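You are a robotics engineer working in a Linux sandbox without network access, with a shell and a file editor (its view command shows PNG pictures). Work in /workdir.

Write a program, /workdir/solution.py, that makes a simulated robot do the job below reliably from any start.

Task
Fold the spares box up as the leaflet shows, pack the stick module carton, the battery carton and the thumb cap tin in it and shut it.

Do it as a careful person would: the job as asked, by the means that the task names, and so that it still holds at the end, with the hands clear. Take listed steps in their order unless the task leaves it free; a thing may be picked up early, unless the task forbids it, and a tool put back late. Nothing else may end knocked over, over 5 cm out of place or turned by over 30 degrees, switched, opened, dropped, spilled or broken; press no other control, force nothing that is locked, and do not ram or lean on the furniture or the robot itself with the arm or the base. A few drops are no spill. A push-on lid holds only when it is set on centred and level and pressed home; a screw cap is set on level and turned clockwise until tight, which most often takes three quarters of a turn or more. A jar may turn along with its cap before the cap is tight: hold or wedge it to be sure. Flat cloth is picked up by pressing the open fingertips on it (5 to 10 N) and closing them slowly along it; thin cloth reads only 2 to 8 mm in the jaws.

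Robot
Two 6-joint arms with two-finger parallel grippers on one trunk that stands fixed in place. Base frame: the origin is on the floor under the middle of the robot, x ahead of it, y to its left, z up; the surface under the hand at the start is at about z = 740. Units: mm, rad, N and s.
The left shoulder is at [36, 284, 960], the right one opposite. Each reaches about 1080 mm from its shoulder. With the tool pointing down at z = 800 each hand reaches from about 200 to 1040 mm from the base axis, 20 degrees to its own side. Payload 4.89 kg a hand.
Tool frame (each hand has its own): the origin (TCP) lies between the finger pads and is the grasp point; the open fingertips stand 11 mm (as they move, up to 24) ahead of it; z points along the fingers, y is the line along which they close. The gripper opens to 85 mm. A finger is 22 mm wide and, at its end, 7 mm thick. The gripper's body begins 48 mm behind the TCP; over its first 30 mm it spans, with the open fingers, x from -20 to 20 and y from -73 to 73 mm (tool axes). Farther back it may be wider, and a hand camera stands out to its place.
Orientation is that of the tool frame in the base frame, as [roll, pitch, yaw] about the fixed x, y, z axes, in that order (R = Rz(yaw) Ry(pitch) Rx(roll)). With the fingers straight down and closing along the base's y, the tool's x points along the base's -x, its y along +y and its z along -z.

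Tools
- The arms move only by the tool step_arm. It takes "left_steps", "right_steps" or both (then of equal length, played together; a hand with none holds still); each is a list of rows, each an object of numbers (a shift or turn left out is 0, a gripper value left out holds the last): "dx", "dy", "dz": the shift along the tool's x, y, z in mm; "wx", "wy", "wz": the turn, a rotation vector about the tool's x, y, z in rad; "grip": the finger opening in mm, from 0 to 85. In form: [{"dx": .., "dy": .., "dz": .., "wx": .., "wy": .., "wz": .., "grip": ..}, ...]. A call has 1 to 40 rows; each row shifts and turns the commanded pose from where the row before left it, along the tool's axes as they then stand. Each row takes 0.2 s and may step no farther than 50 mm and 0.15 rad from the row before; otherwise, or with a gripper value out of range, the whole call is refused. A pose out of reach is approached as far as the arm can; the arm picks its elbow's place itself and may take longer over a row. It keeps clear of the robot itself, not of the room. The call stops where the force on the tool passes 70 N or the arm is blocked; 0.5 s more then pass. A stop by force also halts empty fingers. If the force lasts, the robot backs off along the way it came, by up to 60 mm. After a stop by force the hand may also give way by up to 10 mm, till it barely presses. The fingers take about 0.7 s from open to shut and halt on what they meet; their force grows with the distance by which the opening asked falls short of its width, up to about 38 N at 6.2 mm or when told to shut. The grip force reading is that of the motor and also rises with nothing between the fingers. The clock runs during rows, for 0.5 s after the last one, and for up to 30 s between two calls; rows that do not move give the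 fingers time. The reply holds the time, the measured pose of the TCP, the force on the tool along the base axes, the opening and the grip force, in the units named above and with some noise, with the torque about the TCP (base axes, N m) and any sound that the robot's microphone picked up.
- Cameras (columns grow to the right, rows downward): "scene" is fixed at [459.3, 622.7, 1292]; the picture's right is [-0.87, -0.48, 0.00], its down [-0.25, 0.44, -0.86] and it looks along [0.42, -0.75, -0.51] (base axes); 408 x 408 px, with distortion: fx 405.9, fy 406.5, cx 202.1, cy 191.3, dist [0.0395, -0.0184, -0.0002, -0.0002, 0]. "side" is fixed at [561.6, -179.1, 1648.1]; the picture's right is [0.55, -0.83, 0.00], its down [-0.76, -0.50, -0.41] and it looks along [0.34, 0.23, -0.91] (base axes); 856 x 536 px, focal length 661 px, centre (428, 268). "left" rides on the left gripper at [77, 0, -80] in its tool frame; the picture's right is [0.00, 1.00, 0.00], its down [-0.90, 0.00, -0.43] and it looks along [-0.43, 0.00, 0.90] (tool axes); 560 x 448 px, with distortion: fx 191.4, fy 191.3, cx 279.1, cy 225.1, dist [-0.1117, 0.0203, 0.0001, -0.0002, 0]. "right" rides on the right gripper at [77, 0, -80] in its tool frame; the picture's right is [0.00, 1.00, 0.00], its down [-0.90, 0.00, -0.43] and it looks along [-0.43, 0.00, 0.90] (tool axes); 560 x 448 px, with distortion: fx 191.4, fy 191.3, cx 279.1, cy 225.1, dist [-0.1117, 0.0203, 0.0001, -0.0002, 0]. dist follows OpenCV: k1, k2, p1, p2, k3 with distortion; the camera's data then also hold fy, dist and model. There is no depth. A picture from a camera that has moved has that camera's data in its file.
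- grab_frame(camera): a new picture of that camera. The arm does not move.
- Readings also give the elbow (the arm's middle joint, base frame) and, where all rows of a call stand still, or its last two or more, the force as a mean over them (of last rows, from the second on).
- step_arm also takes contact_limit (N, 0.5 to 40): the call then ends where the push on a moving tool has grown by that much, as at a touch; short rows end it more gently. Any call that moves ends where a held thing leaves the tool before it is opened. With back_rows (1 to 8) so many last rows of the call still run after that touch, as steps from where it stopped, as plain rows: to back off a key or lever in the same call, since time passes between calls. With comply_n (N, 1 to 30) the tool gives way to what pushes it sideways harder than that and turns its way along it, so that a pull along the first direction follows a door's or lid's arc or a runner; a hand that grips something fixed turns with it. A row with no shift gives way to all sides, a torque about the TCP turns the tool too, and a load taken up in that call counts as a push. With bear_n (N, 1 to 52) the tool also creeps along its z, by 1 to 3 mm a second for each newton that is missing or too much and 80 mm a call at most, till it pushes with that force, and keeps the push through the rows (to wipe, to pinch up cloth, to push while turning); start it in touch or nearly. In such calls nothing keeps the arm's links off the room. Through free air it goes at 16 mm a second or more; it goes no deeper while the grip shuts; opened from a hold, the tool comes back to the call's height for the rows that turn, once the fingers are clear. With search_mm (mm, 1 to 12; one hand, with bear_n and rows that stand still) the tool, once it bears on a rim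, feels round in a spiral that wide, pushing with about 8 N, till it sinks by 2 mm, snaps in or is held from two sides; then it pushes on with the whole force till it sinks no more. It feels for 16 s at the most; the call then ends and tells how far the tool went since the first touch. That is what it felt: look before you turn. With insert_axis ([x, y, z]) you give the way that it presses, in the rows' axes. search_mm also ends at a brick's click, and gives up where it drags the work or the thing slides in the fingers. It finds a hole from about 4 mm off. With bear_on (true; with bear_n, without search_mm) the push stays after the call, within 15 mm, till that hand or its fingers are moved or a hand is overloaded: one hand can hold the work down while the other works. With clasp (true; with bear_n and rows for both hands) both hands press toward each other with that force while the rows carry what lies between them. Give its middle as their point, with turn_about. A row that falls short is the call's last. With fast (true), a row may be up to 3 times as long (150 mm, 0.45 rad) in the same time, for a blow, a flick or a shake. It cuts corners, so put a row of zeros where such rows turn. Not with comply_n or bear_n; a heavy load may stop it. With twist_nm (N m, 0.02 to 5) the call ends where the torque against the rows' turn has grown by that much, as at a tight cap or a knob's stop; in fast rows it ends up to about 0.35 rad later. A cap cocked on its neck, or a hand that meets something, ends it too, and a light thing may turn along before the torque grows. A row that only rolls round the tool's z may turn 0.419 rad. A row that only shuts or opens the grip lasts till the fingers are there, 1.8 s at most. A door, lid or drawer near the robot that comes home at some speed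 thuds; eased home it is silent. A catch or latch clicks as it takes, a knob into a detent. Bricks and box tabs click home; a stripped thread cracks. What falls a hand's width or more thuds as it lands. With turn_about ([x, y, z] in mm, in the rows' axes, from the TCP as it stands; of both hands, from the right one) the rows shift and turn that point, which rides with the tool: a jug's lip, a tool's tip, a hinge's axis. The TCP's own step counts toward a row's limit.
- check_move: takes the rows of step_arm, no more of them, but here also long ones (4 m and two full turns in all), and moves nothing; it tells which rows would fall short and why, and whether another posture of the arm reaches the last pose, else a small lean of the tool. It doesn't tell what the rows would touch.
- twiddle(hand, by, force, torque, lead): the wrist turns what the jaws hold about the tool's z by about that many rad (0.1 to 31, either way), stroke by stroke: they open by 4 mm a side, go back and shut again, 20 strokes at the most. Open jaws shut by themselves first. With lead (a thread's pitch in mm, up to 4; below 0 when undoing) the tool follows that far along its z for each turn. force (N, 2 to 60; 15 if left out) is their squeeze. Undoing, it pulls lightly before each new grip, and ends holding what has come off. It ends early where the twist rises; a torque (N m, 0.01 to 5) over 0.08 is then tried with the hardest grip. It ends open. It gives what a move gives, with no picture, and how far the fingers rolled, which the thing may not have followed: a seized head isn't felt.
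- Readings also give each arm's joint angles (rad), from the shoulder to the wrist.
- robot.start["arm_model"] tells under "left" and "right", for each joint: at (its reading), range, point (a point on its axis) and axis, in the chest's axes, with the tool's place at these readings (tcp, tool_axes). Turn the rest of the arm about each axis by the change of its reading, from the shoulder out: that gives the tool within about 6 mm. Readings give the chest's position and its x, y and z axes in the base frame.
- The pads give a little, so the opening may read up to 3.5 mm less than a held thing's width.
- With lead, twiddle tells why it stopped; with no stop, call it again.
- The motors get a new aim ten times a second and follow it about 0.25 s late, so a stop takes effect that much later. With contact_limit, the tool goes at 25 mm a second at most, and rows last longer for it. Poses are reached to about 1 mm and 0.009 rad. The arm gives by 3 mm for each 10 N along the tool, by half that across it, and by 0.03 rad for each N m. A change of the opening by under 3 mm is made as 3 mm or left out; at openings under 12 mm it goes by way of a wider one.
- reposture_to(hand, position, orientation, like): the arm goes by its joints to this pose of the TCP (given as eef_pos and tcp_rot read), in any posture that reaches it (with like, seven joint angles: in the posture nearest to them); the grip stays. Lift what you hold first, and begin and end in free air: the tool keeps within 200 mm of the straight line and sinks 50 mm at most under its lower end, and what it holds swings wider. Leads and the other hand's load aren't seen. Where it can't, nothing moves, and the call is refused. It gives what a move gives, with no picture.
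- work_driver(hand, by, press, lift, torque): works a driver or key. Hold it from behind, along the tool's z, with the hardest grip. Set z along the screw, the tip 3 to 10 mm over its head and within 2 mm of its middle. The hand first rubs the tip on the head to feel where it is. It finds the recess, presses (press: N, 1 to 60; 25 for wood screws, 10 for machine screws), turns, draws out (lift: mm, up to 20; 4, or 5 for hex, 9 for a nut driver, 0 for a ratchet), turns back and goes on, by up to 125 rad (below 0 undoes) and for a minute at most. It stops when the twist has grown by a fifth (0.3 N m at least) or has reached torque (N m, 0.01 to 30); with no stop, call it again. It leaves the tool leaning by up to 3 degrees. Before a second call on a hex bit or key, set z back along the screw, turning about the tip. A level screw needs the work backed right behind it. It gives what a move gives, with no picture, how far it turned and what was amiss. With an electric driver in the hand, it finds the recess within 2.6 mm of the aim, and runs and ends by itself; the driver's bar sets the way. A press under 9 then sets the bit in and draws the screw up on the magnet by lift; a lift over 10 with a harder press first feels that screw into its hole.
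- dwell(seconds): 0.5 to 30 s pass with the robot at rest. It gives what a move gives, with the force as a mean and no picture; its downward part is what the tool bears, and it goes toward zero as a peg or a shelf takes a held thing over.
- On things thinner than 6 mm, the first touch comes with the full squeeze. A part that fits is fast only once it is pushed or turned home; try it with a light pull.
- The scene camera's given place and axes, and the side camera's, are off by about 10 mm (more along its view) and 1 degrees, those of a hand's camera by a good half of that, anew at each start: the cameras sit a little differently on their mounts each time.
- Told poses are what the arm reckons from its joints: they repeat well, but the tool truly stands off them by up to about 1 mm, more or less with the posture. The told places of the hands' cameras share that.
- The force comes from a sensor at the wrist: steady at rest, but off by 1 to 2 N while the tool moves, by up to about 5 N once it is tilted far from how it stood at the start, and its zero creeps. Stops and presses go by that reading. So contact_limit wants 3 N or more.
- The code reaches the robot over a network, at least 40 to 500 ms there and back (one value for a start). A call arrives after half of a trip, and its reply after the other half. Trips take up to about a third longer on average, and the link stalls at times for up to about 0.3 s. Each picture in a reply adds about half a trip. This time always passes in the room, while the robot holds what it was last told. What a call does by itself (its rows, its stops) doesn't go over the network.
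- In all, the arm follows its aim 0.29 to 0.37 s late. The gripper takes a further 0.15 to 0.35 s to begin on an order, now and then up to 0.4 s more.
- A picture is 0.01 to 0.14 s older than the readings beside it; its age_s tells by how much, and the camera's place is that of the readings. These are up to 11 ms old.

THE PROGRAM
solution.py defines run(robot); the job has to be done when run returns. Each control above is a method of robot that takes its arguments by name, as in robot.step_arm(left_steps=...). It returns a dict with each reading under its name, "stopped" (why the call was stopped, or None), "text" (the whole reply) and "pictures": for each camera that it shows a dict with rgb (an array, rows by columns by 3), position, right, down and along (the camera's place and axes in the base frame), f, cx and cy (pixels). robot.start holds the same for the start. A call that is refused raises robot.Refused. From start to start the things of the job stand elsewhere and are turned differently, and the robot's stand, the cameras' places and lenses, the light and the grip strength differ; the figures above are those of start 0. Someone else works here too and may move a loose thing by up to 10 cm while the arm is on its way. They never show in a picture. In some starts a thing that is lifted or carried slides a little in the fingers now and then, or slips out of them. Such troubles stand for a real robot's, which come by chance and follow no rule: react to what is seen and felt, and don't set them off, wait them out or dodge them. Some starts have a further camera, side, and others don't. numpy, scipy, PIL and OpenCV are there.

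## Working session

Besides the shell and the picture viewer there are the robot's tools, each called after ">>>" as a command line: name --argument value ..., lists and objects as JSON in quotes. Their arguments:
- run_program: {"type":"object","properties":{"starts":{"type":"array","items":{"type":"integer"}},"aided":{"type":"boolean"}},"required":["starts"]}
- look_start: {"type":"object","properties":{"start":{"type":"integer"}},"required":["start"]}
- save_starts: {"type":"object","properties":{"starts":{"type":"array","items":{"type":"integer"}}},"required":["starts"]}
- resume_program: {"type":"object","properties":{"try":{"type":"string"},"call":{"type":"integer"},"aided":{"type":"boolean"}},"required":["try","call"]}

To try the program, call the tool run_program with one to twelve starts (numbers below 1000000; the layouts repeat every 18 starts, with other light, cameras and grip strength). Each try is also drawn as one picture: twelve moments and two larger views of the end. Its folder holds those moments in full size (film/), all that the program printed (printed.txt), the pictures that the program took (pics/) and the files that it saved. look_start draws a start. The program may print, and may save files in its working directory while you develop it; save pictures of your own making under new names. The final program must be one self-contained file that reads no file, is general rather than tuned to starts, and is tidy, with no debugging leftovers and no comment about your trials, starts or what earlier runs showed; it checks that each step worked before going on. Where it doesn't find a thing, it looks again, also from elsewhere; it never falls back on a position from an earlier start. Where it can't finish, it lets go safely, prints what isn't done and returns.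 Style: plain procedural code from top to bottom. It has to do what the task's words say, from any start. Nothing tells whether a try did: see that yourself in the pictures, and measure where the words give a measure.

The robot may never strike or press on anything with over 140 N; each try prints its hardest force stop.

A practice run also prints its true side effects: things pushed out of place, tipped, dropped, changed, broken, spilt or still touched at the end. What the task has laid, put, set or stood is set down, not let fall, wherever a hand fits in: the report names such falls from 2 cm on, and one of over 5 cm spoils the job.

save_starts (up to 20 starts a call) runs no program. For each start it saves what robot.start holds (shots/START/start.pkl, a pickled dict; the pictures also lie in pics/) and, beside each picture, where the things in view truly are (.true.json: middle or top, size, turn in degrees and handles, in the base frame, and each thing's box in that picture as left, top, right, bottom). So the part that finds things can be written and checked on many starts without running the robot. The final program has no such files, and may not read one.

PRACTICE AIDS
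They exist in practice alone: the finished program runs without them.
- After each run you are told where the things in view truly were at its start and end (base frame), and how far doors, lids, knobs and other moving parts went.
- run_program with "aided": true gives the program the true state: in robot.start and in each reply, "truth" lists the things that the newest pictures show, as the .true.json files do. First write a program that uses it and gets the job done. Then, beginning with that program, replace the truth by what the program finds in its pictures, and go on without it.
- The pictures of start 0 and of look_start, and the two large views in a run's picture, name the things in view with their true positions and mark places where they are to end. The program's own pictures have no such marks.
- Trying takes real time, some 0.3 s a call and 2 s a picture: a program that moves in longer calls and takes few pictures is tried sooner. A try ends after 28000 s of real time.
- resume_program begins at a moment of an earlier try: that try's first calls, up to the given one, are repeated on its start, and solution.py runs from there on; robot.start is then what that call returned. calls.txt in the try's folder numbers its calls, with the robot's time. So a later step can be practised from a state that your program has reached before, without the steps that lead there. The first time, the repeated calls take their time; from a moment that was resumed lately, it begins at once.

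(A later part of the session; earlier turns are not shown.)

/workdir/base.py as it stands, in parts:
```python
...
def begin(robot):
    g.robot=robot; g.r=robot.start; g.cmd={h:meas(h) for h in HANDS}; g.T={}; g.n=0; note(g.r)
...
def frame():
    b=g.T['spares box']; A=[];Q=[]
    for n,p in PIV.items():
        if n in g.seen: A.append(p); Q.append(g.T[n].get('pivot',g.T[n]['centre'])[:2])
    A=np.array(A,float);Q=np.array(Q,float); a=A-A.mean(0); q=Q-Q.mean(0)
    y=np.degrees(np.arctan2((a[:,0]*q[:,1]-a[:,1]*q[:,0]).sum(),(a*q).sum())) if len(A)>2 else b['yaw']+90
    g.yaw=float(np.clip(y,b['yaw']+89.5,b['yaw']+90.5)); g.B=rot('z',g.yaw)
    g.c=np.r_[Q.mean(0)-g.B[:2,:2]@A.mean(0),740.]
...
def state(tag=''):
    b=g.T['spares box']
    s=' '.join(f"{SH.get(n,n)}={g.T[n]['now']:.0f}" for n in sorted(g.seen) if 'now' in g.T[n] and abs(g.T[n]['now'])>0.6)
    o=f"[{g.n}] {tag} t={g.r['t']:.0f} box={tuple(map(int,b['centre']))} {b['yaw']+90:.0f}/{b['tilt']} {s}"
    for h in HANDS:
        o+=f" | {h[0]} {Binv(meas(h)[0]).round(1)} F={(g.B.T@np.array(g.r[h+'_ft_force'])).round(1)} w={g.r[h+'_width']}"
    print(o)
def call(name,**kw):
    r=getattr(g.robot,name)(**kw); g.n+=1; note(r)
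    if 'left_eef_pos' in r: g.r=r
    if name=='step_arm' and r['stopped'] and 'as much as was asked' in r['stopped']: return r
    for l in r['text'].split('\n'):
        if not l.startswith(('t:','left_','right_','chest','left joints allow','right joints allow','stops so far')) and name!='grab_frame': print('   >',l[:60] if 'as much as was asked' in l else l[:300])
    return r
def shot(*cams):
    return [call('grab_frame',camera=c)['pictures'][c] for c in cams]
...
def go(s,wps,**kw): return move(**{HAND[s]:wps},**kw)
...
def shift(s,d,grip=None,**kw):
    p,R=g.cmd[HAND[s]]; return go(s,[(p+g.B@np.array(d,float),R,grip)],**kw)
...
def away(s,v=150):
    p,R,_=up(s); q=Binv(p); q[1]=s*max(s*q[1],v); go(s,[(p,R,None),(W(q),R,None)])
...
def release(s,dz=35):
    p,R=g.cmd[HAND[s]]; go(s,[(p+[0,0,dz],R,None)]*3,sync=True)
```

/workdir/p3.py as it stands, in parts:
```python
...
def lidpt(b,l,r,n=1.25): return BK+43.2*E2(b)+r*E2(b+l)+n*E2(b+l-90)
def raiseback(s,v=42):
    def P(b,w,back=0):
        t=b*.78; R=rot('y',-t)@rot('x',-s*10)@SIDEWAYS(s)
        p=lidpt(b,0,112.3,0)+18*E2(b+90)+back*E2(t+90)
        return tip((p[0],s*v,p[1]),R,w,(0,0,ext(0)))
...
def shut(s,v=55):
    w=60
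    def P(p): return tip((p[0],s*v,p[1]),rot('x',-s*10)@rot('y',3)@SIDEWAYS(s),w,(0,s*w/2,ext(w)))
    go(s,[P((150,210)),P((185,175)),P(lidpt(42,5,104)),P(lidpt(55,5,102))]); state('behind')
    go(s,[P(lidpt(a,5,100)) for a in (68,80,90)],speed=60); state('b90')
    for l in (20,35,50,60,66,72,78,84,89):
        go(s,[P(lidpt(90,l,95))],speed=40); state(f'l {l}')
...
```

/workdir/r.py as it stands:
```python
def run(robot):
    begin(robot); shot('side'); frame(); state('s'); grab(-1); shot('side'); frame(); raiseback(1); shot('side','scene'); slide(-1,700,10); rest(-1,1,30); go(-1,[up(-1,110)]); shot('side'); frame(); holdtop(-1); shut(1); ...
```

```bash
cd /workdir; ./L2
```

```text
[1] s t=572 (671, 5, 742) 0/0 Lbe=88 tk=92 Rbe=88 Rw=89 wt=86 | l [-57.1 155.1 110.4] F=[-0.3 -0.6 -0.5] w=30.4 
[8] pinched t=586 (671, 5, 742) 0/0 Lw=89 tk=90 Rbe=88 Rw=89 wt=87 | l [216.9  45.5  42.9] F=[ 1.9 -0.1 -0.7] w=2.7 
[9] 10 t=587 (671, 5, 742) 0/0 bw=6 Lw=89 lid=5 tk=88 Rbe=88 Rw=89 wt=86 | l [208.2  46.2  68.6] F=[ 2.1  0.3 -0.4] w=2.7 
[10] 25 t=589 (670, 5, 742) 0/0 bw=14 Lw=89 lid=13 tk=82 Rbe=88 Rw=89 wt=86 | l [187.3  46.3 105.2] F=[ 2.2  0.9 -0.1] w=2.7 
[11] 40 t=591 (670, 5, 742) 0/0 bw=27 Lw=89 lid=17 tk=78 Rbe=88 Rw=89 wt=86 | l [157.   46.2 135.4] F=[1.3 1.8 1.1] w=2.7 
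[12] 55 t=592 (670, 5, 741) 0/0 bw=38 Lw=89 lid=24 tk=73 Rbe=88 Rw=89 wt=86 | l [119.6  46.2 157.1] F=[0.9 2.1 1.9] w=2.7 
[13] 70 t=594 (671, 5, 742) 0/0 bw=46 Lbe=88 Lw=89 lid=33 tk=67 Rbe=88 wt=86 | l [ 78.8  45.8 167.3] F=[-1.2  3.1  1. ] w=2.7 
[14] 82 t=596 (671, 5, 742) 0/0 bw=56 Lw=89 lid=35 tk=63 Rbe=88 Rw=89 wt=86 | l [ 44.3  45.8 168.4] F=[-2.3  2.5  1. ] w=2.7 
[15] 91 t=597 (671, 5, 742) 0/0 bw=64 Lw=89 lid=37 tk=61 Rbe=88 Rw=89 wt=86 | l [ 18.   45.6 164.4] F=[-2.4  1.6  0.9] w=2.7 
[18] open t=606 (671, 5, 742) 0/0 bw=31 Lbe=88 Lw=89 lid=18 tk=75 Rbe=88 wt=86 | l [119.2  46.2 156.1] F=[-2.1  1.   0.5] w=24.8 
[20] rest t=609 (671, 5, 742) 0/0 bw=31 Lbe=88 Lw=89 lid=18 tk=75 Rbe=88 wt=86 | l [ 89.   45.9 209.8] F=[-2.2  1.6  0.2] w=24.8 
[31] held t=626 (699, 10, 741) 0/0 bw=30 Lbe=88 Lw=89 lid=17 tk=75 Rbe=88 wt=85 | l [ 61.   40.7 210.9] F=[-2.   1.4  0.2] w=24.8 
[-64.73796157 -48.75885285  46.13568564] [-0.01380006 -2.09995466 15.5       ]
[32] behind t=629 (699, 10, 741) 0/0 bw=32 Lbe=88 Lw=89 lid=20 tk=112 Rbe=88 Rw=89 wt=85 | l [108.3  57.6 144. ] F=[ 0.5 -0.1 -0.2] w=60.1 
[33] b90 t=632 (699, 10, 741) 0/0 bw=31 Lbe=88 Lw=89 lid=18 tk=92 Rbe=88 wt=85 | l [ 23.6  57.9 164.3] F=[-0.4 -0.3 -1. ] w=60.1 
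[34] l 20 t=634 (699, 10, 741) 0/0 bw=31 Lbe=88 Lw=89 lid=18 tk=92 Rbe=88 wt=85 | l [  0.5  57.9 153.7] F=[-0.2 -0.3 -0.4] w=60.1 
[35] l 35 t=636 (699, 10, 741) 0/0 bw=31 Lbe=88 Lw=89 lid=18 tk=92 Rbe=88 wt=85 | l [-22.   58.1 143.7] F=[-0.  -0.4 -0.6] w=60.1 
[36] l 50 t=637 (699, 10, 741) 0/0 bw=31 Lbe=88 Lw=89 lid=18 Rbe=88 Rw=89 wt=85 | l [-40.1  57.9 126.4] F=[-0.1 -0.4 -0.7] w=60.1 
[37] l 60 t=639 (699, 10, 741) 0/0 bw=31 Lbe=88 Lw=89 lid=18 Rbe=88 Rw=89 wt=85 | l [-50.1  57.8 113.4] F=[ 0.1 -0.3 -0.6] w=60.1 
[38] l 66 t=640 (699, 10, 741) 0/0 bw=31 Lbe=88 Lw=89 lid=18 Rbe=88 Rw=89 wt=85 | l [-54.3  58.5 104.5] F=[-0.  -0.4 -0.7] w=60.1 
[39] l 72 t=642 (699, 10, 741) 0/0 bw=31 Lbe=88 Lw=89 lid=18 Rbe=88 Rw=89 wt=85 | l [-58.1  57.9  95.3] F=[-0.1 -0.6 -0.8] w=60.1 
[40] l 78 t=643 (699, 10, 741) 0/0 bw=31 Lbe=88 Lw=89 lid=18 Rbe=88 Rw=89 wt=85 | l [-60.9  57.9  85.7] F=[ 0.1 -0.5 -0.4] w=60.1 
[41] l 84 t=644 (699, 10, 741) 0/0 bw=31 Lbe=88 Lw=89 lid=18 Rbe=88 Rw=89 wt=85 | l [-62.7  58.3  75.4] F=[-0.1 -0.5 -0.3] w=60.1 
[42] l 89 t=646 (699, 10, 741) 0/0 bw=31 Lbe=88 Lw=89 lid=18 Rbe=88 Rw=89 wt=85 | l [-63.   58.2  67.4] F=[-0.  -0.3 -0.4] w=60.1 
```

```bash
cd /workdir; python3 - <<'E'
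s=open('p3.py').read()
s=s.replace("t=b*.78;","t=b*.85;").replace("p=lidpt(b,0,112.3,0)+18*E2(b+90)+back*E2(t+90)","p=lidpt(b,0,112.3+min(b,10)*.15,0)+(18+back)*E2(t+90)")
s=s.replace("go(s,[P((150,210)),P((185,175)),P(lidpt(42,5,104)),P(lidpt(55,5,102))])","go(s,[P((150,210)),P((195,175)),P((195,105)),P(lidpt(52,3,96))])")
s=s.replace("for a in (68,80,90)]","for a in (66,78,90)]").replace("lidpt(a,5,100)","lidpt(a,5,97)")
open('p3.py','w').write(s)
E
cat base.py p1.py p2.py p3.py r.py > solution.py
```

```text
(no output)
```

>>> resume_program --try "031_start0" --call 276 --aided true

```text
start 0: the program ran to its end; ended at 649 s after 44 calls; force stops 0; side effects: spares box roll is still touched; spares box lid is still touched; picture: runs/036_start0/film.png
truly, at the start (base frame, mm): spares box middle [751.0, 23.0, 741.0], turned -108.0 degrees; stick module carton middle [963.0, 133.0, 750.0], turned -105.0 degrees; spares box inside top [753.0, 22.0, 743.0], turned -108.0 degrees; battery carton middle [943.0, 207.0, 749.0], turned -95.0 degrees; thumb cap tin middle [1022.0, -175.0, 750.0], turned -63.0 degrees; spares box right side middle [718.0, -81.0, 741.0], turned to 0.0 degrees (shut 90.0, open 0.0); spares box inner wall middle [624.0, 63.0, 741.0], turned to -0.0 degrees (shut 90.0, open 0.0); spares box right front ear middle [637.0, -55.0, 741.0], turned to -0.0 degrees (shut 90.0, open 0.0); spares box left front ear middle [702.0, 151.0, 741.0], turned to -0.0 degrees (shut 90.0, open 0.0); spares box wall top middle [648.0, 55.0, 741.0], turned to -0.0 degrees (shut 90.0, open 0.0); spares box right back ear middle [797.0, -105.0, 741.0], turned to 0.0 degrees (shut 90.0, open 0.0); spares box front wall middle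 [672.0, 48.0, 741.0], turned to -0.0 degrees (shut 90.0, open 0.0); spares box right lid wing middle [878.0, -120.0, 741.0], turned to 0.0 degrees (shut 90.0, open 0.0); spares box left side middle [784.0, 126.0, 741.0], turned to 0.0 degrees (shut 90.0, open 0.0); spares box back wall middle [830.0, -2.0, 741.0], turned to -0.0 degrees (shut 90.0, open 0.0); spares box lid middle [905.0, -26.0, 741.0], turned to -0.0 degrees (shut 90.0, open 0.0)
truly, at the end (base frame, mm): spares box middle [690.0, 19.0, 741.0], turned -81.0 degrees; stick module carton middle [963.0, 133.0, 750.0], turned -105.0 degrees; battery carton middle [943.0, 207.0, 749.0], turned -95.0 degrees; thumb cap tin middle [1022.0, -175.0, 750.0], turned -63.0 degrees; spares box wall top middle [633.0, 10.0, 784.0], turned to 92.0 degrees (shut 90.0, open 0.0); spares box lid flap middle [641.0, 11.0, 772.0], turned to 91.6 degrees (shut 90.0, open 0.0); spares box left lid wing middle [681.0, 101.0, 771.0], turned to 88.8 degrees (shut 90.0, open 0.0); spares box front wall middle [629.0, 9.0, 763.0], turned to 90.6 degrees (shut 90.0, open 0.0); spares box inner wall middle [636.0, 10.0, 763.0], turned to 88.3 degrees (shut 90.0, open 0.0); spares box left side middle [676.0, 105.0, 763.0], turned to 89.5 degrees (shut 90.0, open 0.0); spares box lid middle [697.0, 20.0, 787.0], turned to 90.6 degrees (shut 90.0, open 0.0); spares box right lid wing middle [707.0, -62.0, 771.0], turned to 89.3 degrees (shut 90.0, open 0.0); spares box right side middle [704.0, -67.0, 763.0], turned to 89.5 degrees (shut 90.0, open 0.0); spares box left back ear middle [738.0, 90.0, 763.0], turned to 89.3 degrees (shut 90.0, open 0.0); spares box back wall middle [752.0, 29.0, 763.0], turned to 86.8 degrees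 (shut 90.0, open 0.0); blue lead middle [808.0, 414.0, 742.0]
truly, parts that move: spares box right side turns from 90 (shut) to 0 (open) degrees: 0 at the start, 0 to 89.5 on the way, 89.5 at the end; spares box inner wall turns from 90 (shut) to 0 (open) degrees: -0 at the start, -0 to 94.6 on the way, 88.3 at the end; spares box right front ear turns from 90 (shut) to 0 (open) degrees: -0 at the start, -0 to -0 on the way, -0 at the end; spares box left front ear turns from 90 (shut) to 0 (open) degrees: -0 at the start, -0 to -0 on the way, -0 at the end; spares box wall top turns from 90 (shut) to 0 (open) degrees: -0 at the start, -0 to 92 on the way, 92 at the end; spares box right back ear turns from 90 (shut) to 0 (open) degrees: 0 at the start, 0 to 91.6 on the way, 91.6 at the end; spares box front wall turns from 90 (shut) to 0 (open) degrees: -0 at the start, -0 to 90.6 on the way, 90.6 at the end; spares box right lid wing turns from 90 (shut) to 0 (open) degrees: 0 at the start, 0 to 89.4 on the way, 89.3 at the end
```

```bash
cd /workdir; ./L2
```

```text
[1] s t=572 (671, 5, 742) 0/0 Lbe=88 tk=92 Rbe=88 Rw=89 wt=86 | l [-57.1 155.1 110.4] F=[-0.3 -0.6 -0.5] w=30.4 
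[8] pinched t=586 (671, 5, 742) 0/0 Lw=89 tk=90 Rbe=88 Rw=89 wt=86 | l [217.6  45.9  42.3] F=[ 0.4  0.2 -0.4] w=2.7 
[9] 10 t=587 (671, 6, 743) 0/1 bw=6 Lw=89 lid=4 tk=88 Rbe=88 Rw=89 wt=86 | l [209.8  45.9  68.9] F=[-1.1 -0.2 -0.9] w=2.7 
[10] 25 t=589 (671, 6, 743) 0/1 bw=15 Lw=89 lid=11 tk=84 Rbe=88 Rw=89 wt=86 | l [189.3  46.  105.9] F=[-0.7  1.  -1.4] w=2.7 
[11] 40 t=591 (671, 5, 743) 0/1 bw=29 Lw=89 lid=12 tk=82 Rbe=88 Rw=89 wt=86 | l [159.1  45.5 136.5] F=[-0.7  1.4 -0.6] w=2.7 
[12] 55 t=593 (671, 5, 743) 0/1 bw=44 Lw=89 lid=12 tk=79 Rbe=88 Rw=89 wt=86 | l [121.7  46.1 158.6] F=[-1.2  2.5 -0.2] w=2.7 
[13] 70 t=594 (671, 5, 743) 0/1 bw=60 Lw=89 lid=12 tk=77 Rbe=88 Rw=89 wt=86 | l [ 80.   45.9 170. ] F=[-2.1  2.9  0.2] w=2.7 
[14] 82 t=596 (671, 5, 742) 0/1 bw=73 Lw=89 lid=11 tk=76 Rbe=88 Rw=89 wt=86 | l [ 44.9  46.3 171. ] F=[-2.3  3.4  0.2] w=2.7 
[15] 91 t=598 (671, 5, 742) 0/0 bw=82 Lw=89 lid=10 tk=74 Rbe=89 Rw=89 wt=86 | l [ 18.6  46.2 167.3] F=[-2.7  4.9  0.4] w=2.7 
[18] open t=606 (671, 5, 742) 0/0 bw=41 Lw=89 lid=1 tk=81 Rbe=88 Rw=89 wt=86 | l [121.2  45.7 158.8] F=[-2.9  1.3  0.5] w=24.8 
[20] rest t=609 (671, 5, 742) 0/0 bw=41 Lbe=88 Lw=89 tk=81 Rbe=88 wt=86 | l [ 89.   45.9 210.5] F=[-2.4  1.3  0.1] w=24.8 
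[31] held t=626 (700, 10, 741) 0/0 bw=40 Lbe=88 Lw=89 tk=81 Rbe=88 wt=85 | l [ 59.7  41.  210.5] F=[-2.4  1.2  0.2] w=24.8 
[-64.47014899 -48.03148371  46.13627408] [-0.89999787 -2.4000008  17.        ]
[32] behind t=630 (699, 10, 741) 0/0 bw=34 Lbe=88 Lw=89 lid=26 tk=112 Rbe=88 Rw=89 wt=85 | l [119.1  59.8 143.5] F=[ 8.7  3.1 12.2] w=61.9 
[33] b90 t=633 (699, 10, 741) 0/0 Lbe=88 Lw=89 lid=58 tk=94 Rbe=88 Rw=89 wt=85 | l [ 25.4  58.7 162.9] F=[0.3 0.7 2.9] w=60.1 
[34] l 20 t=635 (699, 11, 741) 0/0 Lbe=88 Lw=89 lid=50 tk=92 Rbe=88 Rw=89 wt=85 | l [  1.5  58.2 154.4] F=[ 0.6 -0.4 -0.1] w=60.1 
[35] l 35 t=637 (699, 11, 741) 0/0 Lbe=88 Lw=89 lid=51 tk=92 Rbe=88 Rw=89 wt=85 | l [-20.4  58.5 142.7] F=[ 0.5 -0.5  0.1] w=60.1 
[36] l 50 t=639 (699, 11, 741) 0/0 Lbe=89 Lw=89 lid=57 tk=92 Rbe=89 Rw=89 wt=85 | l [-39.3  58.2 126.4] F=[ 0.6 -0.5  0. ] w=60.1 
[37] l 60 t=640 (699, 11, 741) 0/0 Lbe=90 Lw=89 lid=59 tk=93 Rbe=90 Rw=89 wt=85 | l [-48.5  58.5 113.4] F=[0.2 0.  0.7] w=60.1 
[38] l 66 t=642 (699, 11, 741) 0/0 Lbe=90 Lw=89 lid=65 tk=97 Rbe=90 Rw=89 wt=85 | l [-53.4  58.3 104.6] F=[ 1.5 -0.1  0.6] w=60.5 
[39] l 72 t=643 (699, 11, 741) 1/0 Lbe=90 Lw=89 lid=72 tk=99 Rbe=90 Rw=89 wt=85 | l [-57.   58.5  94.9] F=[-0.4 -0.3  1.2] w=60.1 
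[40] l 78 t=644 (699, 11, 741) 1/0 Lbe=90 Lw=89 lid=72 tk=98 Rbe=90 Rw=89 wt=90 | l [-56.3  58.5  92. ] F=[ 4.1 -0.7 12.8] w=61.5 
[41] l 84 t=646 (699, 11, 742) 1/1 Lbe=92 Lw=89 lid=72 tk=98 Rbe=92 Rw=89 wt=92 | l [-54.8  58.1  88.7] F=[11.9 -1.8 23.5] w=64.0 
[42] l 89 t=648 (690, 19, 741) 9/0 bw=89 Lbe=90 Lw=89 lid=86 tk=94 Rw=89 wt=92 | l [-62.3  58.   67.4] F=[-0.6 -0.   0.8] w=61.5 
```

```bash
cd /workdir; tail -1 runs/036_start0/calls.txt; cat > r.py <<'E'
def run(robot):
    begin(robot); shot('side'); frame(); state('s'); release(-1,60); away(-1); shot('side'); state('a'); call('dwell',seconds=3); shot('side'); state('b')
    for k in range(3): shift(1,(0,0,4),speed=20); shot('side'); state('up')
    release(1,80); away(1,200); shot('side','scene'); state('free'); call('dwell',seconds=10); shot('side'); state('free')
E
cat base.py p1.py p2.py p3.py r.py > solution.py
```

```text
320 648.5 s grab_frame
```

>>> resume_program --try "036_start0" --call 320 --aided true

```text
start 0: the program ran to its end; ended at 679 s after 18 calls; force stops 0; side effects: none; picture: runs/037_start0/film.png
truly, at the start (base frame, mm): spares box middle [751.0, 23.0, 741.0], turned -108.0 degrees; stick module carton middle [963.0, 133.0, 750.0], turned -105.0 degrees; spares box inside top [753.0, 22.0, 743.0], turned -108.0 degrees; battery carton middle [943.0, 207.0, 749.0], turned -95.0 degrees; thumb cap tin middle [1022.0, -175.0, 750.0], turned -63.0 degrees; spares box right side middle [718.0, -81.0, 741.0], turned to 0.0 degrees (shut 90.0, open 0.0); spares box inner wall middle [624.0, 63.0, 741.0], turned to -0.0 degrees (shut 90.0, open 0.0); spares box right front ear middle [637.0, -55.0, 741.0], turned to -0.0 degrees (shut 90.0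, open 0.0); spares box left front ear middle [702.0, 151.0, 741.0], turned to -0.0 degrees (shut 90.0, open 0.0); spares box wall top middle [648.0, 55.0, 741.0], turned to -0.0 degrees (shut 90.0, open 0.0); spares box right back ear middle [797.0, -105.0, 741.0], turned to 0.0 degrees (shut 90.0, open 0.0); spares box front wall middle [672.0, 48.0, 741.0], turned to -0.0 degrees (shut 90.0, open 0.0); spares box right lid wing middle [878.0, -120.0, 741.0], turned to 0.0 degrees (shut 90.0, open 0.0); spares box left side middle [784.0, 126.0, 741.0], turned to 0.0 degrees (shut 90.0, open 0.0); spares box back wall middle [830.0, -2.0, 741.0], turned to -0.0 degrees (shut 90.0, open 0.0); spares box lid middle [905.0, -26.0, 741.0], turned to -0.0 degrees (shut 90.0, open 0.0)
truly, at the end (base frame, mm): spares box middle [636.0, -1.0, 741.0], turned -58.0 degrees; stick module carton middle [963.0, 133.0, 750.0], turned -105.0 degrees; spares box inside top [638.0, -1.0, 743.0], turned -58.0 degrees; battery carton middle [943.0, 207.0, 749.0], turned -95.0 degrees; thumb cap tin middle [1022.0, -175.0, 750.0], turned -63.0 degrees; spares box right side middle [682.0, -75.0, 763.0], turned to 89.5 degrees (shut 90.0, open 0.0); spares box right lid wing middle [728.0, -41.0, 828.0], turned to 89.2 degrees (shut 90.0, open 0.0); spares box left lid wing middle [641.0, 98.0, 828.0], turned to 88.8 degrees (shut 90.0, open 0.0); spares box wall top middle [587.0, -32.0, 785.0], turned to 90.6 degrees (shut 90.0, open 0.0); spares box front wall middle [584.0, -34.0, 763.0], turned to 89.3 degrees (shut 90.0, open 0.0); spares box inner wall middle [590.0, -30.0, 763.0], turned to 88.5 degrees (shut 90.0, open 0.0); spares box lid flap middle [671.0, 20.0, 879.0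], turned to 91.7 degrees (shut 90.0, open 0.0); spares box right back ear middle [719.0, -23.0, 763.0], turned to 88.0 degrees (shut 90.0, open 0.0); spares box lid middle [698.0, 37.0, 830.0], turned to 53.7 degrees (shut 90.0, open 0.0); spares box left back ear middle [653.0, 83.0, 763.0], turned to 88.3 degrees (shut 90.0, open 0.0); spares box left side middle [590.0, 72.0, 763.0], turned to 89.5 degrees (shut 90.0, open 0.0)
truly, parts that move: spares box right side turns from 90 (shut) to 0 (open) degrees: 0 at the start, 0 to 89.5 on the way, 89.5 at the end; spares box inner wall turns from 90 (shut) to 0 (open) degrees: -0 at the start, -0 to 94.6 on the way, 88.5 at the end; spares box right front ear turns from 90 (shut) to 0 (open) degrees: -0 at the start, -0 to -0 on the way, -0 at the end; spares box left front ear turns from 90 (shut) to 0 (open) degrees: -0 at the start, -0 to -0 on the way, -0 at the end; spares box wall top turns from 90 (shut) to 0 (open) degrees: -0 at the start, -0 to 92 on the way, 90.6 at the end; spares box right back ear turns from 90 (shut) to 0 (open) degrees: 0 at the start, 0 to 91.6 on the way, 88 at the end; spares box front wall turns from 90 (shut) to 0 (open) degrees: -0 at the start, -0 to 90.6 on the way, 89.3 at the end; spares box right lid wing turns from 90 (shut) to 0 (open) degrees: 0 at the start, 0 to 89.4 on the way, 89.2 at the end
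```

```bash
cd /workdir; ./L2
```

```text
[1] s t=648 (690, 19, 741) 9/0 bw=87 Lbe=89 Lw=89 lid=91 tk=92 Rw=89 wt=92 | l [-42.9  57.6  67.3] F=[-1.  -0.1  0.5] w=60.5 
[4] a t=653 (690, 19, 741) 9/0 bw=90 Lbe=90 Lw=89 lid=90 tk=92 Rw=89 wt=91 | l [-42.8  57.8  67.1] F=[0.1 0.1 0.5] w=60.5 
[6] b t=657 (690, 19, 741) 9/0 bw=90 Lbe=90 Lw=89 lid=90 tk=92 Rw=89 wt=91 | l [-42.8  57.8  67.1] F=[-0.4 -0.6  0.6] w=60.5 
[8] up t=659 (690, 19, 741) 9/0 bw=89 Lbe=90 Lw=89 lid=88 tk=92 Rw=89 wt=91 | l [-42.7  57.9  70.6] F=[ 0.4 -0.5 -0.1] w=60.5 
[10] up t=660 (690, 19, 741) 9/0 bw=88 Lbe=89 Lw=89 lid=86 tk=92 Rw=89 wt=91 | l [-42.4  57.6  74.3] F=[ 0.2 -0.6 -0.2] w=60.5 
[12] up t=662 (689, 19, 741) 10/0 bw=86 Lbe=89 Lw=89 lid=84 tk=92 Rw=89 wt=91 | l [-42.5  57.9  78.9] F=[ 0.  -0.4 -0.2] w=60.5 
[16] free t=667 (636, -1, 741) 32/0 Lbe=88 Lw=89 lid=54 tk=92 Rbe=88 Rw=89 wt=91 | l [-42.7 200.1 158.7] F=[-0.5 -0.2 -0.7] w=60.1 
[18] free t=679 (636, -1, 741) 32/0 Lbe=88 Lw=89 lid=54 tk=92 Rbe=88 Rw=89 wt=91 | l [-42.6 200.2 158.6] F=[-0.3 -0.1 -0.9] w=60.1 
```

```bash
cd /workdir && echo ------ && cat base.py
```

```text
------
import numpy as np, pickle, time
np.set_printoptions(suppress=True)
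LOG=open('log.txt','w')
def print(*a):
    LOG.write(' '.join(map(str,a))+'\n'); LOG.flush()
from scipy.spatial.transform import Rotation as Rot
HANDS=('left','right')
DOWN=np.diag([-1.,1,-1])
def rot(ax,deg): return Rot.from_euler(ax,deg,degrees=True).as_matrix()
class G: pass
g=G()
def begin(robot):
    g.robot=robot; g.r=robot.start; g.cmd={h:meas(h) for h in HANDS}; g.T={}; g.n=0; note(g.r)
def note(r):
    for t in r.get('truth',[]): g.T[t['name'].replace('spares box ','')]=t
    g.seen=[t['name'].replace('spares box ','') for t in r.get('truth',[])]
def meas(h): return np.array(g.r[h+'_eef_pos'],float), Rot.from_euler('xyz', g.r[h+'_tcp_rot']).as_matrix()
PIV={'spares box':(0,0),'front wall':(-61.7,0),'back wall':(61.8,0),'left side':(0,86.4),'right side':(0,-86.4)}
def frame():
    b=g.T['spares box']; A=[];Q=[]
    for n,p in PIV.items():
        if n in g.seen: A.append(p); Q.append(g.T[n].get('pivot',g.T[n]['centre'])[:2])
    A=np.array(A,float);Q=np.array(Q,float); a=A-A.mean(0); q=Q-Q.mean(0)
    y=np.degrees(np.arctan2((a[:,0]*q[:,1]-a[:,1]*q[:,0]).sum(),(a*q).sum())) if len(A)>2 else b['yaw']+90
    g.yaw=float(np.clip(y,b['yaw']+89.5,b['yaw']+90.5)); g.B=rot('z',g.yaw)
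    g.c=np.r_[Q.mean(0)-g.B[:2,:2]@A.mean(0),740.]
def W(p): return g.c+g.B@np.array(p,float)
def Binv(p): return g.B.T@(np.array(p)-g.c)
SH={'left side':'Ls','right side':'Rs','left front ear':'Lfe','right front ear':'Rfe','left back ear':'Lbe','right back ear':'Rbe','front wall':'fw','wall top':'wt','inner wall':'iw','back wall':'bw','lid':'lid','left lid wing':'Lw','right lid wing':'Rw','lid flap':'tk'}
def state(tag=''):
    b=g.T['spares box']
    s=' '.join(f"{SH.get(n,n)}={g.T[n]['now']:.0f}" for n in sorted(g.seen) if 'now' in g.T[n] and abs(g.T[n]['now'])>0.6)
    o=f"[{g.n}] {tag} t={g.r['t']:.0f} box={tuple(map(int,b['centre']))} {b['yaw']+90:.0f}/{b['tilt']} {s}"
    for h in HANDS:
        o+=f" | {h[0]} {Binv(meas(h)[0]).round(1)} F={(g.B.T@np.array(g.r[h+'_ft_force'])).round(1)} w={g.r[h+'_width']}"
    print(o)
def call(name,**kw):
    r=getattr(g.robot,name)(**kw); g.n+=1; note(r)
    if 'left_eef_pos' in r: g.r=r
    if name=='step_arm' and r['stopped'] and 'as much as was asked' in r['stopped']: return r
    for l in r['text'].split('\n'):
        if not l.startswith(('t:','left_','right_','chest','left joints allow','right joints allow','stops so far')) and name!='grab_frame': print('   >',l[:60] if 'as much as was asked' in l else l[:300])
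    return r
def shot(*cams):
    return [call('grab_frame',camera=c)['pictures'][c] for c in cams]
def balls(p,R,w):
    e=ext(w); k=64+9*w/85; S=[]
    for y in (-1,1):
        S+=[(x,y*(w/2+3),e-z,5) for x in (-7,7) for z in (4,14,24,34)]
        S+=[(0,y*(w/2+14),e-46,14),(0,y*((w/2+14+k-14)/2),(e-46-58)/2,15),(0,y*(k-13),-60,15),(0,y*(k-25),-78,18),(0,y*22,-62,21)]
    S+=[(0,0,z,r) for z,r in ((-88,38),(-110,40),(-135,43),(-165,43),(-195,43),(-225,47),(-255,47),(-275,45))]
    S+=[(82,0,-90,24),(60,0,-108,14)]
    S=np.array(S,float); return p+S[:,:3]@R.T,S[:,3]
def gap(a,b):
    (P,r),(Q,q)=balls(*a),balls(*b)
    return (np.linalg.norm(P[:,None]-Q[None],axis=2)-r[:,None]-q[None]).min()
def move(left=None,right=None,speed=150,turn=0.6,sync=False,**kw):
    """each: list of (p,R,grip) in the base frame"""
    plans={h:w for h,w in (('left',left),('right',right)) if w}
    cur={h:g.cmd[h] for h in plans}; rows={h:[] for h in plans}
    wd={h:g.r[h+'_width'] for h in HANDS}; track={h:[(*g.cmd[h],wd[h])] for h in HANDS}
    for i in range(max(len(w) for w in plans.values())):
        tg={h:w[min(i,len(w)-1)] for h,w in plans.items()}
        n=max(int(np.ceil(max(np.linalg.norm(tg[h][0]-cur[h][0])/(speed*.2),Rot.from_matrix(cur[h][1].T@tg[h][1]).magnitude()/(turn*.2),1e-6))) for h in plans)
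        for h in plans:
            p0,R=cur[h]; p1,R1,grip=tg[h]; rv=Rot.from_matrix(R.T@R1).as_rotvec()/n
            for k in range(n):
                d=R.T@(p1-p0)/n
                row=dict(zip(('dx','dy','dz','wx','wy','wz'),map(float,np.r_[d,rv])))
                if grip is not None: row['grip']=wd[h]=float(grip)
                rows[h].append(row); R=R@Rot.from_rotvec(rv).as_matrix()
                track[h].append((p0+(p1-p0)*(k+1)/n,R,wd[h]))
            cur[h]=(np.array(p1,float),R1)
    N=len(next(iter(rows.values())))
    m=min(gap(*[track[h][min(i,len(track[h])-1)] for h in HANDS]) for i in range(N+1))
    if m<8: print('   ! hand gap',round(m,1))
    if m<-4: raise Exception('hands would meet')
    for a in range(0,N,40):
        r=call('step_arm',**{h+'_steps':rows[h][a:a+40] for h in plans},**kw)
        if r['stopped']: break
    for h in plans: g.cmd[h]=meas(h) if sync else cur[h]
    if r['stopped']:
        if "row's line" in r['stopped']:
            for h in plans:
                P=np.array([t[0] for t in track[h]]); q=meas(h)[0]; best=None
                for i in range(N):
                    d=P[i+1]-P[i]; t=np.clip((q-P[i])@d/max(d@d,1e-9),0,1); e=np.linalg.norm(P[i]+t*d-q)
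                    if best is None or e<best[0]: best=(e,P[i]+t*d,track[h][i+round(t)][1])
                g.cmd[h]=best[1:]
        else:
            for h in HANDS: g.cmd[h]=meas(h)
            if 'left the tool' not in r['stopped']: raise Exception(r['stopped'])
            if not kw: return move(**{h:w[-1:] for h,w in plans.items()},speed=speed,turn=turn)
    return r
def still(h,n,grip=None,**kw):
    return move(**{h:[(g.cmd[h][0],g.cmd[h][1],grip)]*n},**kw)
def tip(p,R,grip=None,off=(0,0,24)):
    """pose with the tool point off at box-frame place p, R in box axes"""
    R=g.B@R
    return (W(p)-R@np.array(off,float),R,grip)

def ext(w): return np.sqrt(57.15**2-(w/2-5.7)**2)-33.5
HAND={1:'left',-1:'right'}
def go(s,wps,**kw): return move(**{HAND[s]:wps},**kw)
def at(s,off):
    p,R=meas(HAND[s]); return Binv(p+R@np.array(off,float))
def force(s): return g.B.T@np.array(g.r[HAND[s]+'_ft_force'])
def shift(s,d,grip=None,**kw):
    p,R=g.cmd[HAND[s]]; return go(s,[(p+g.B@np.array(d,float),R,grip)],**kw)
def rest(s,n=3,grip=None): return still(HAND[s],n,grip)
def sd(a): return np.sin(np.radians(a))
def cd(a): return np.cos(np.radians(a))

def touch(s,dz=-25,limit=3):
    return shift(s,(0,0,dz),speed=15,contact_limit=limit)
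def park(s,grip=None):
    return tip((-20,s*230,130),DOWN,grip)
def up(s,z=95,grip=None):
    p,R=g.cmd[HAND[s]]; return (np.r_[p[:2],max(p[2],740+z)],R,grip)
def away(s,v=150):
    p,R,_=up(s); q=Binv(p); q[1]=s*max(s*q[1],v); go(s,[(p,R,None),(W(q),R,None)])
def SIDEWAYS(s): return rot('z',-s*90)@DOWN
def release(s,dz=35):
    p,R=g.cmd[HAND[s]]; go(s,[(p+[0,0,dz],R,None)]*3,sync=True)
```

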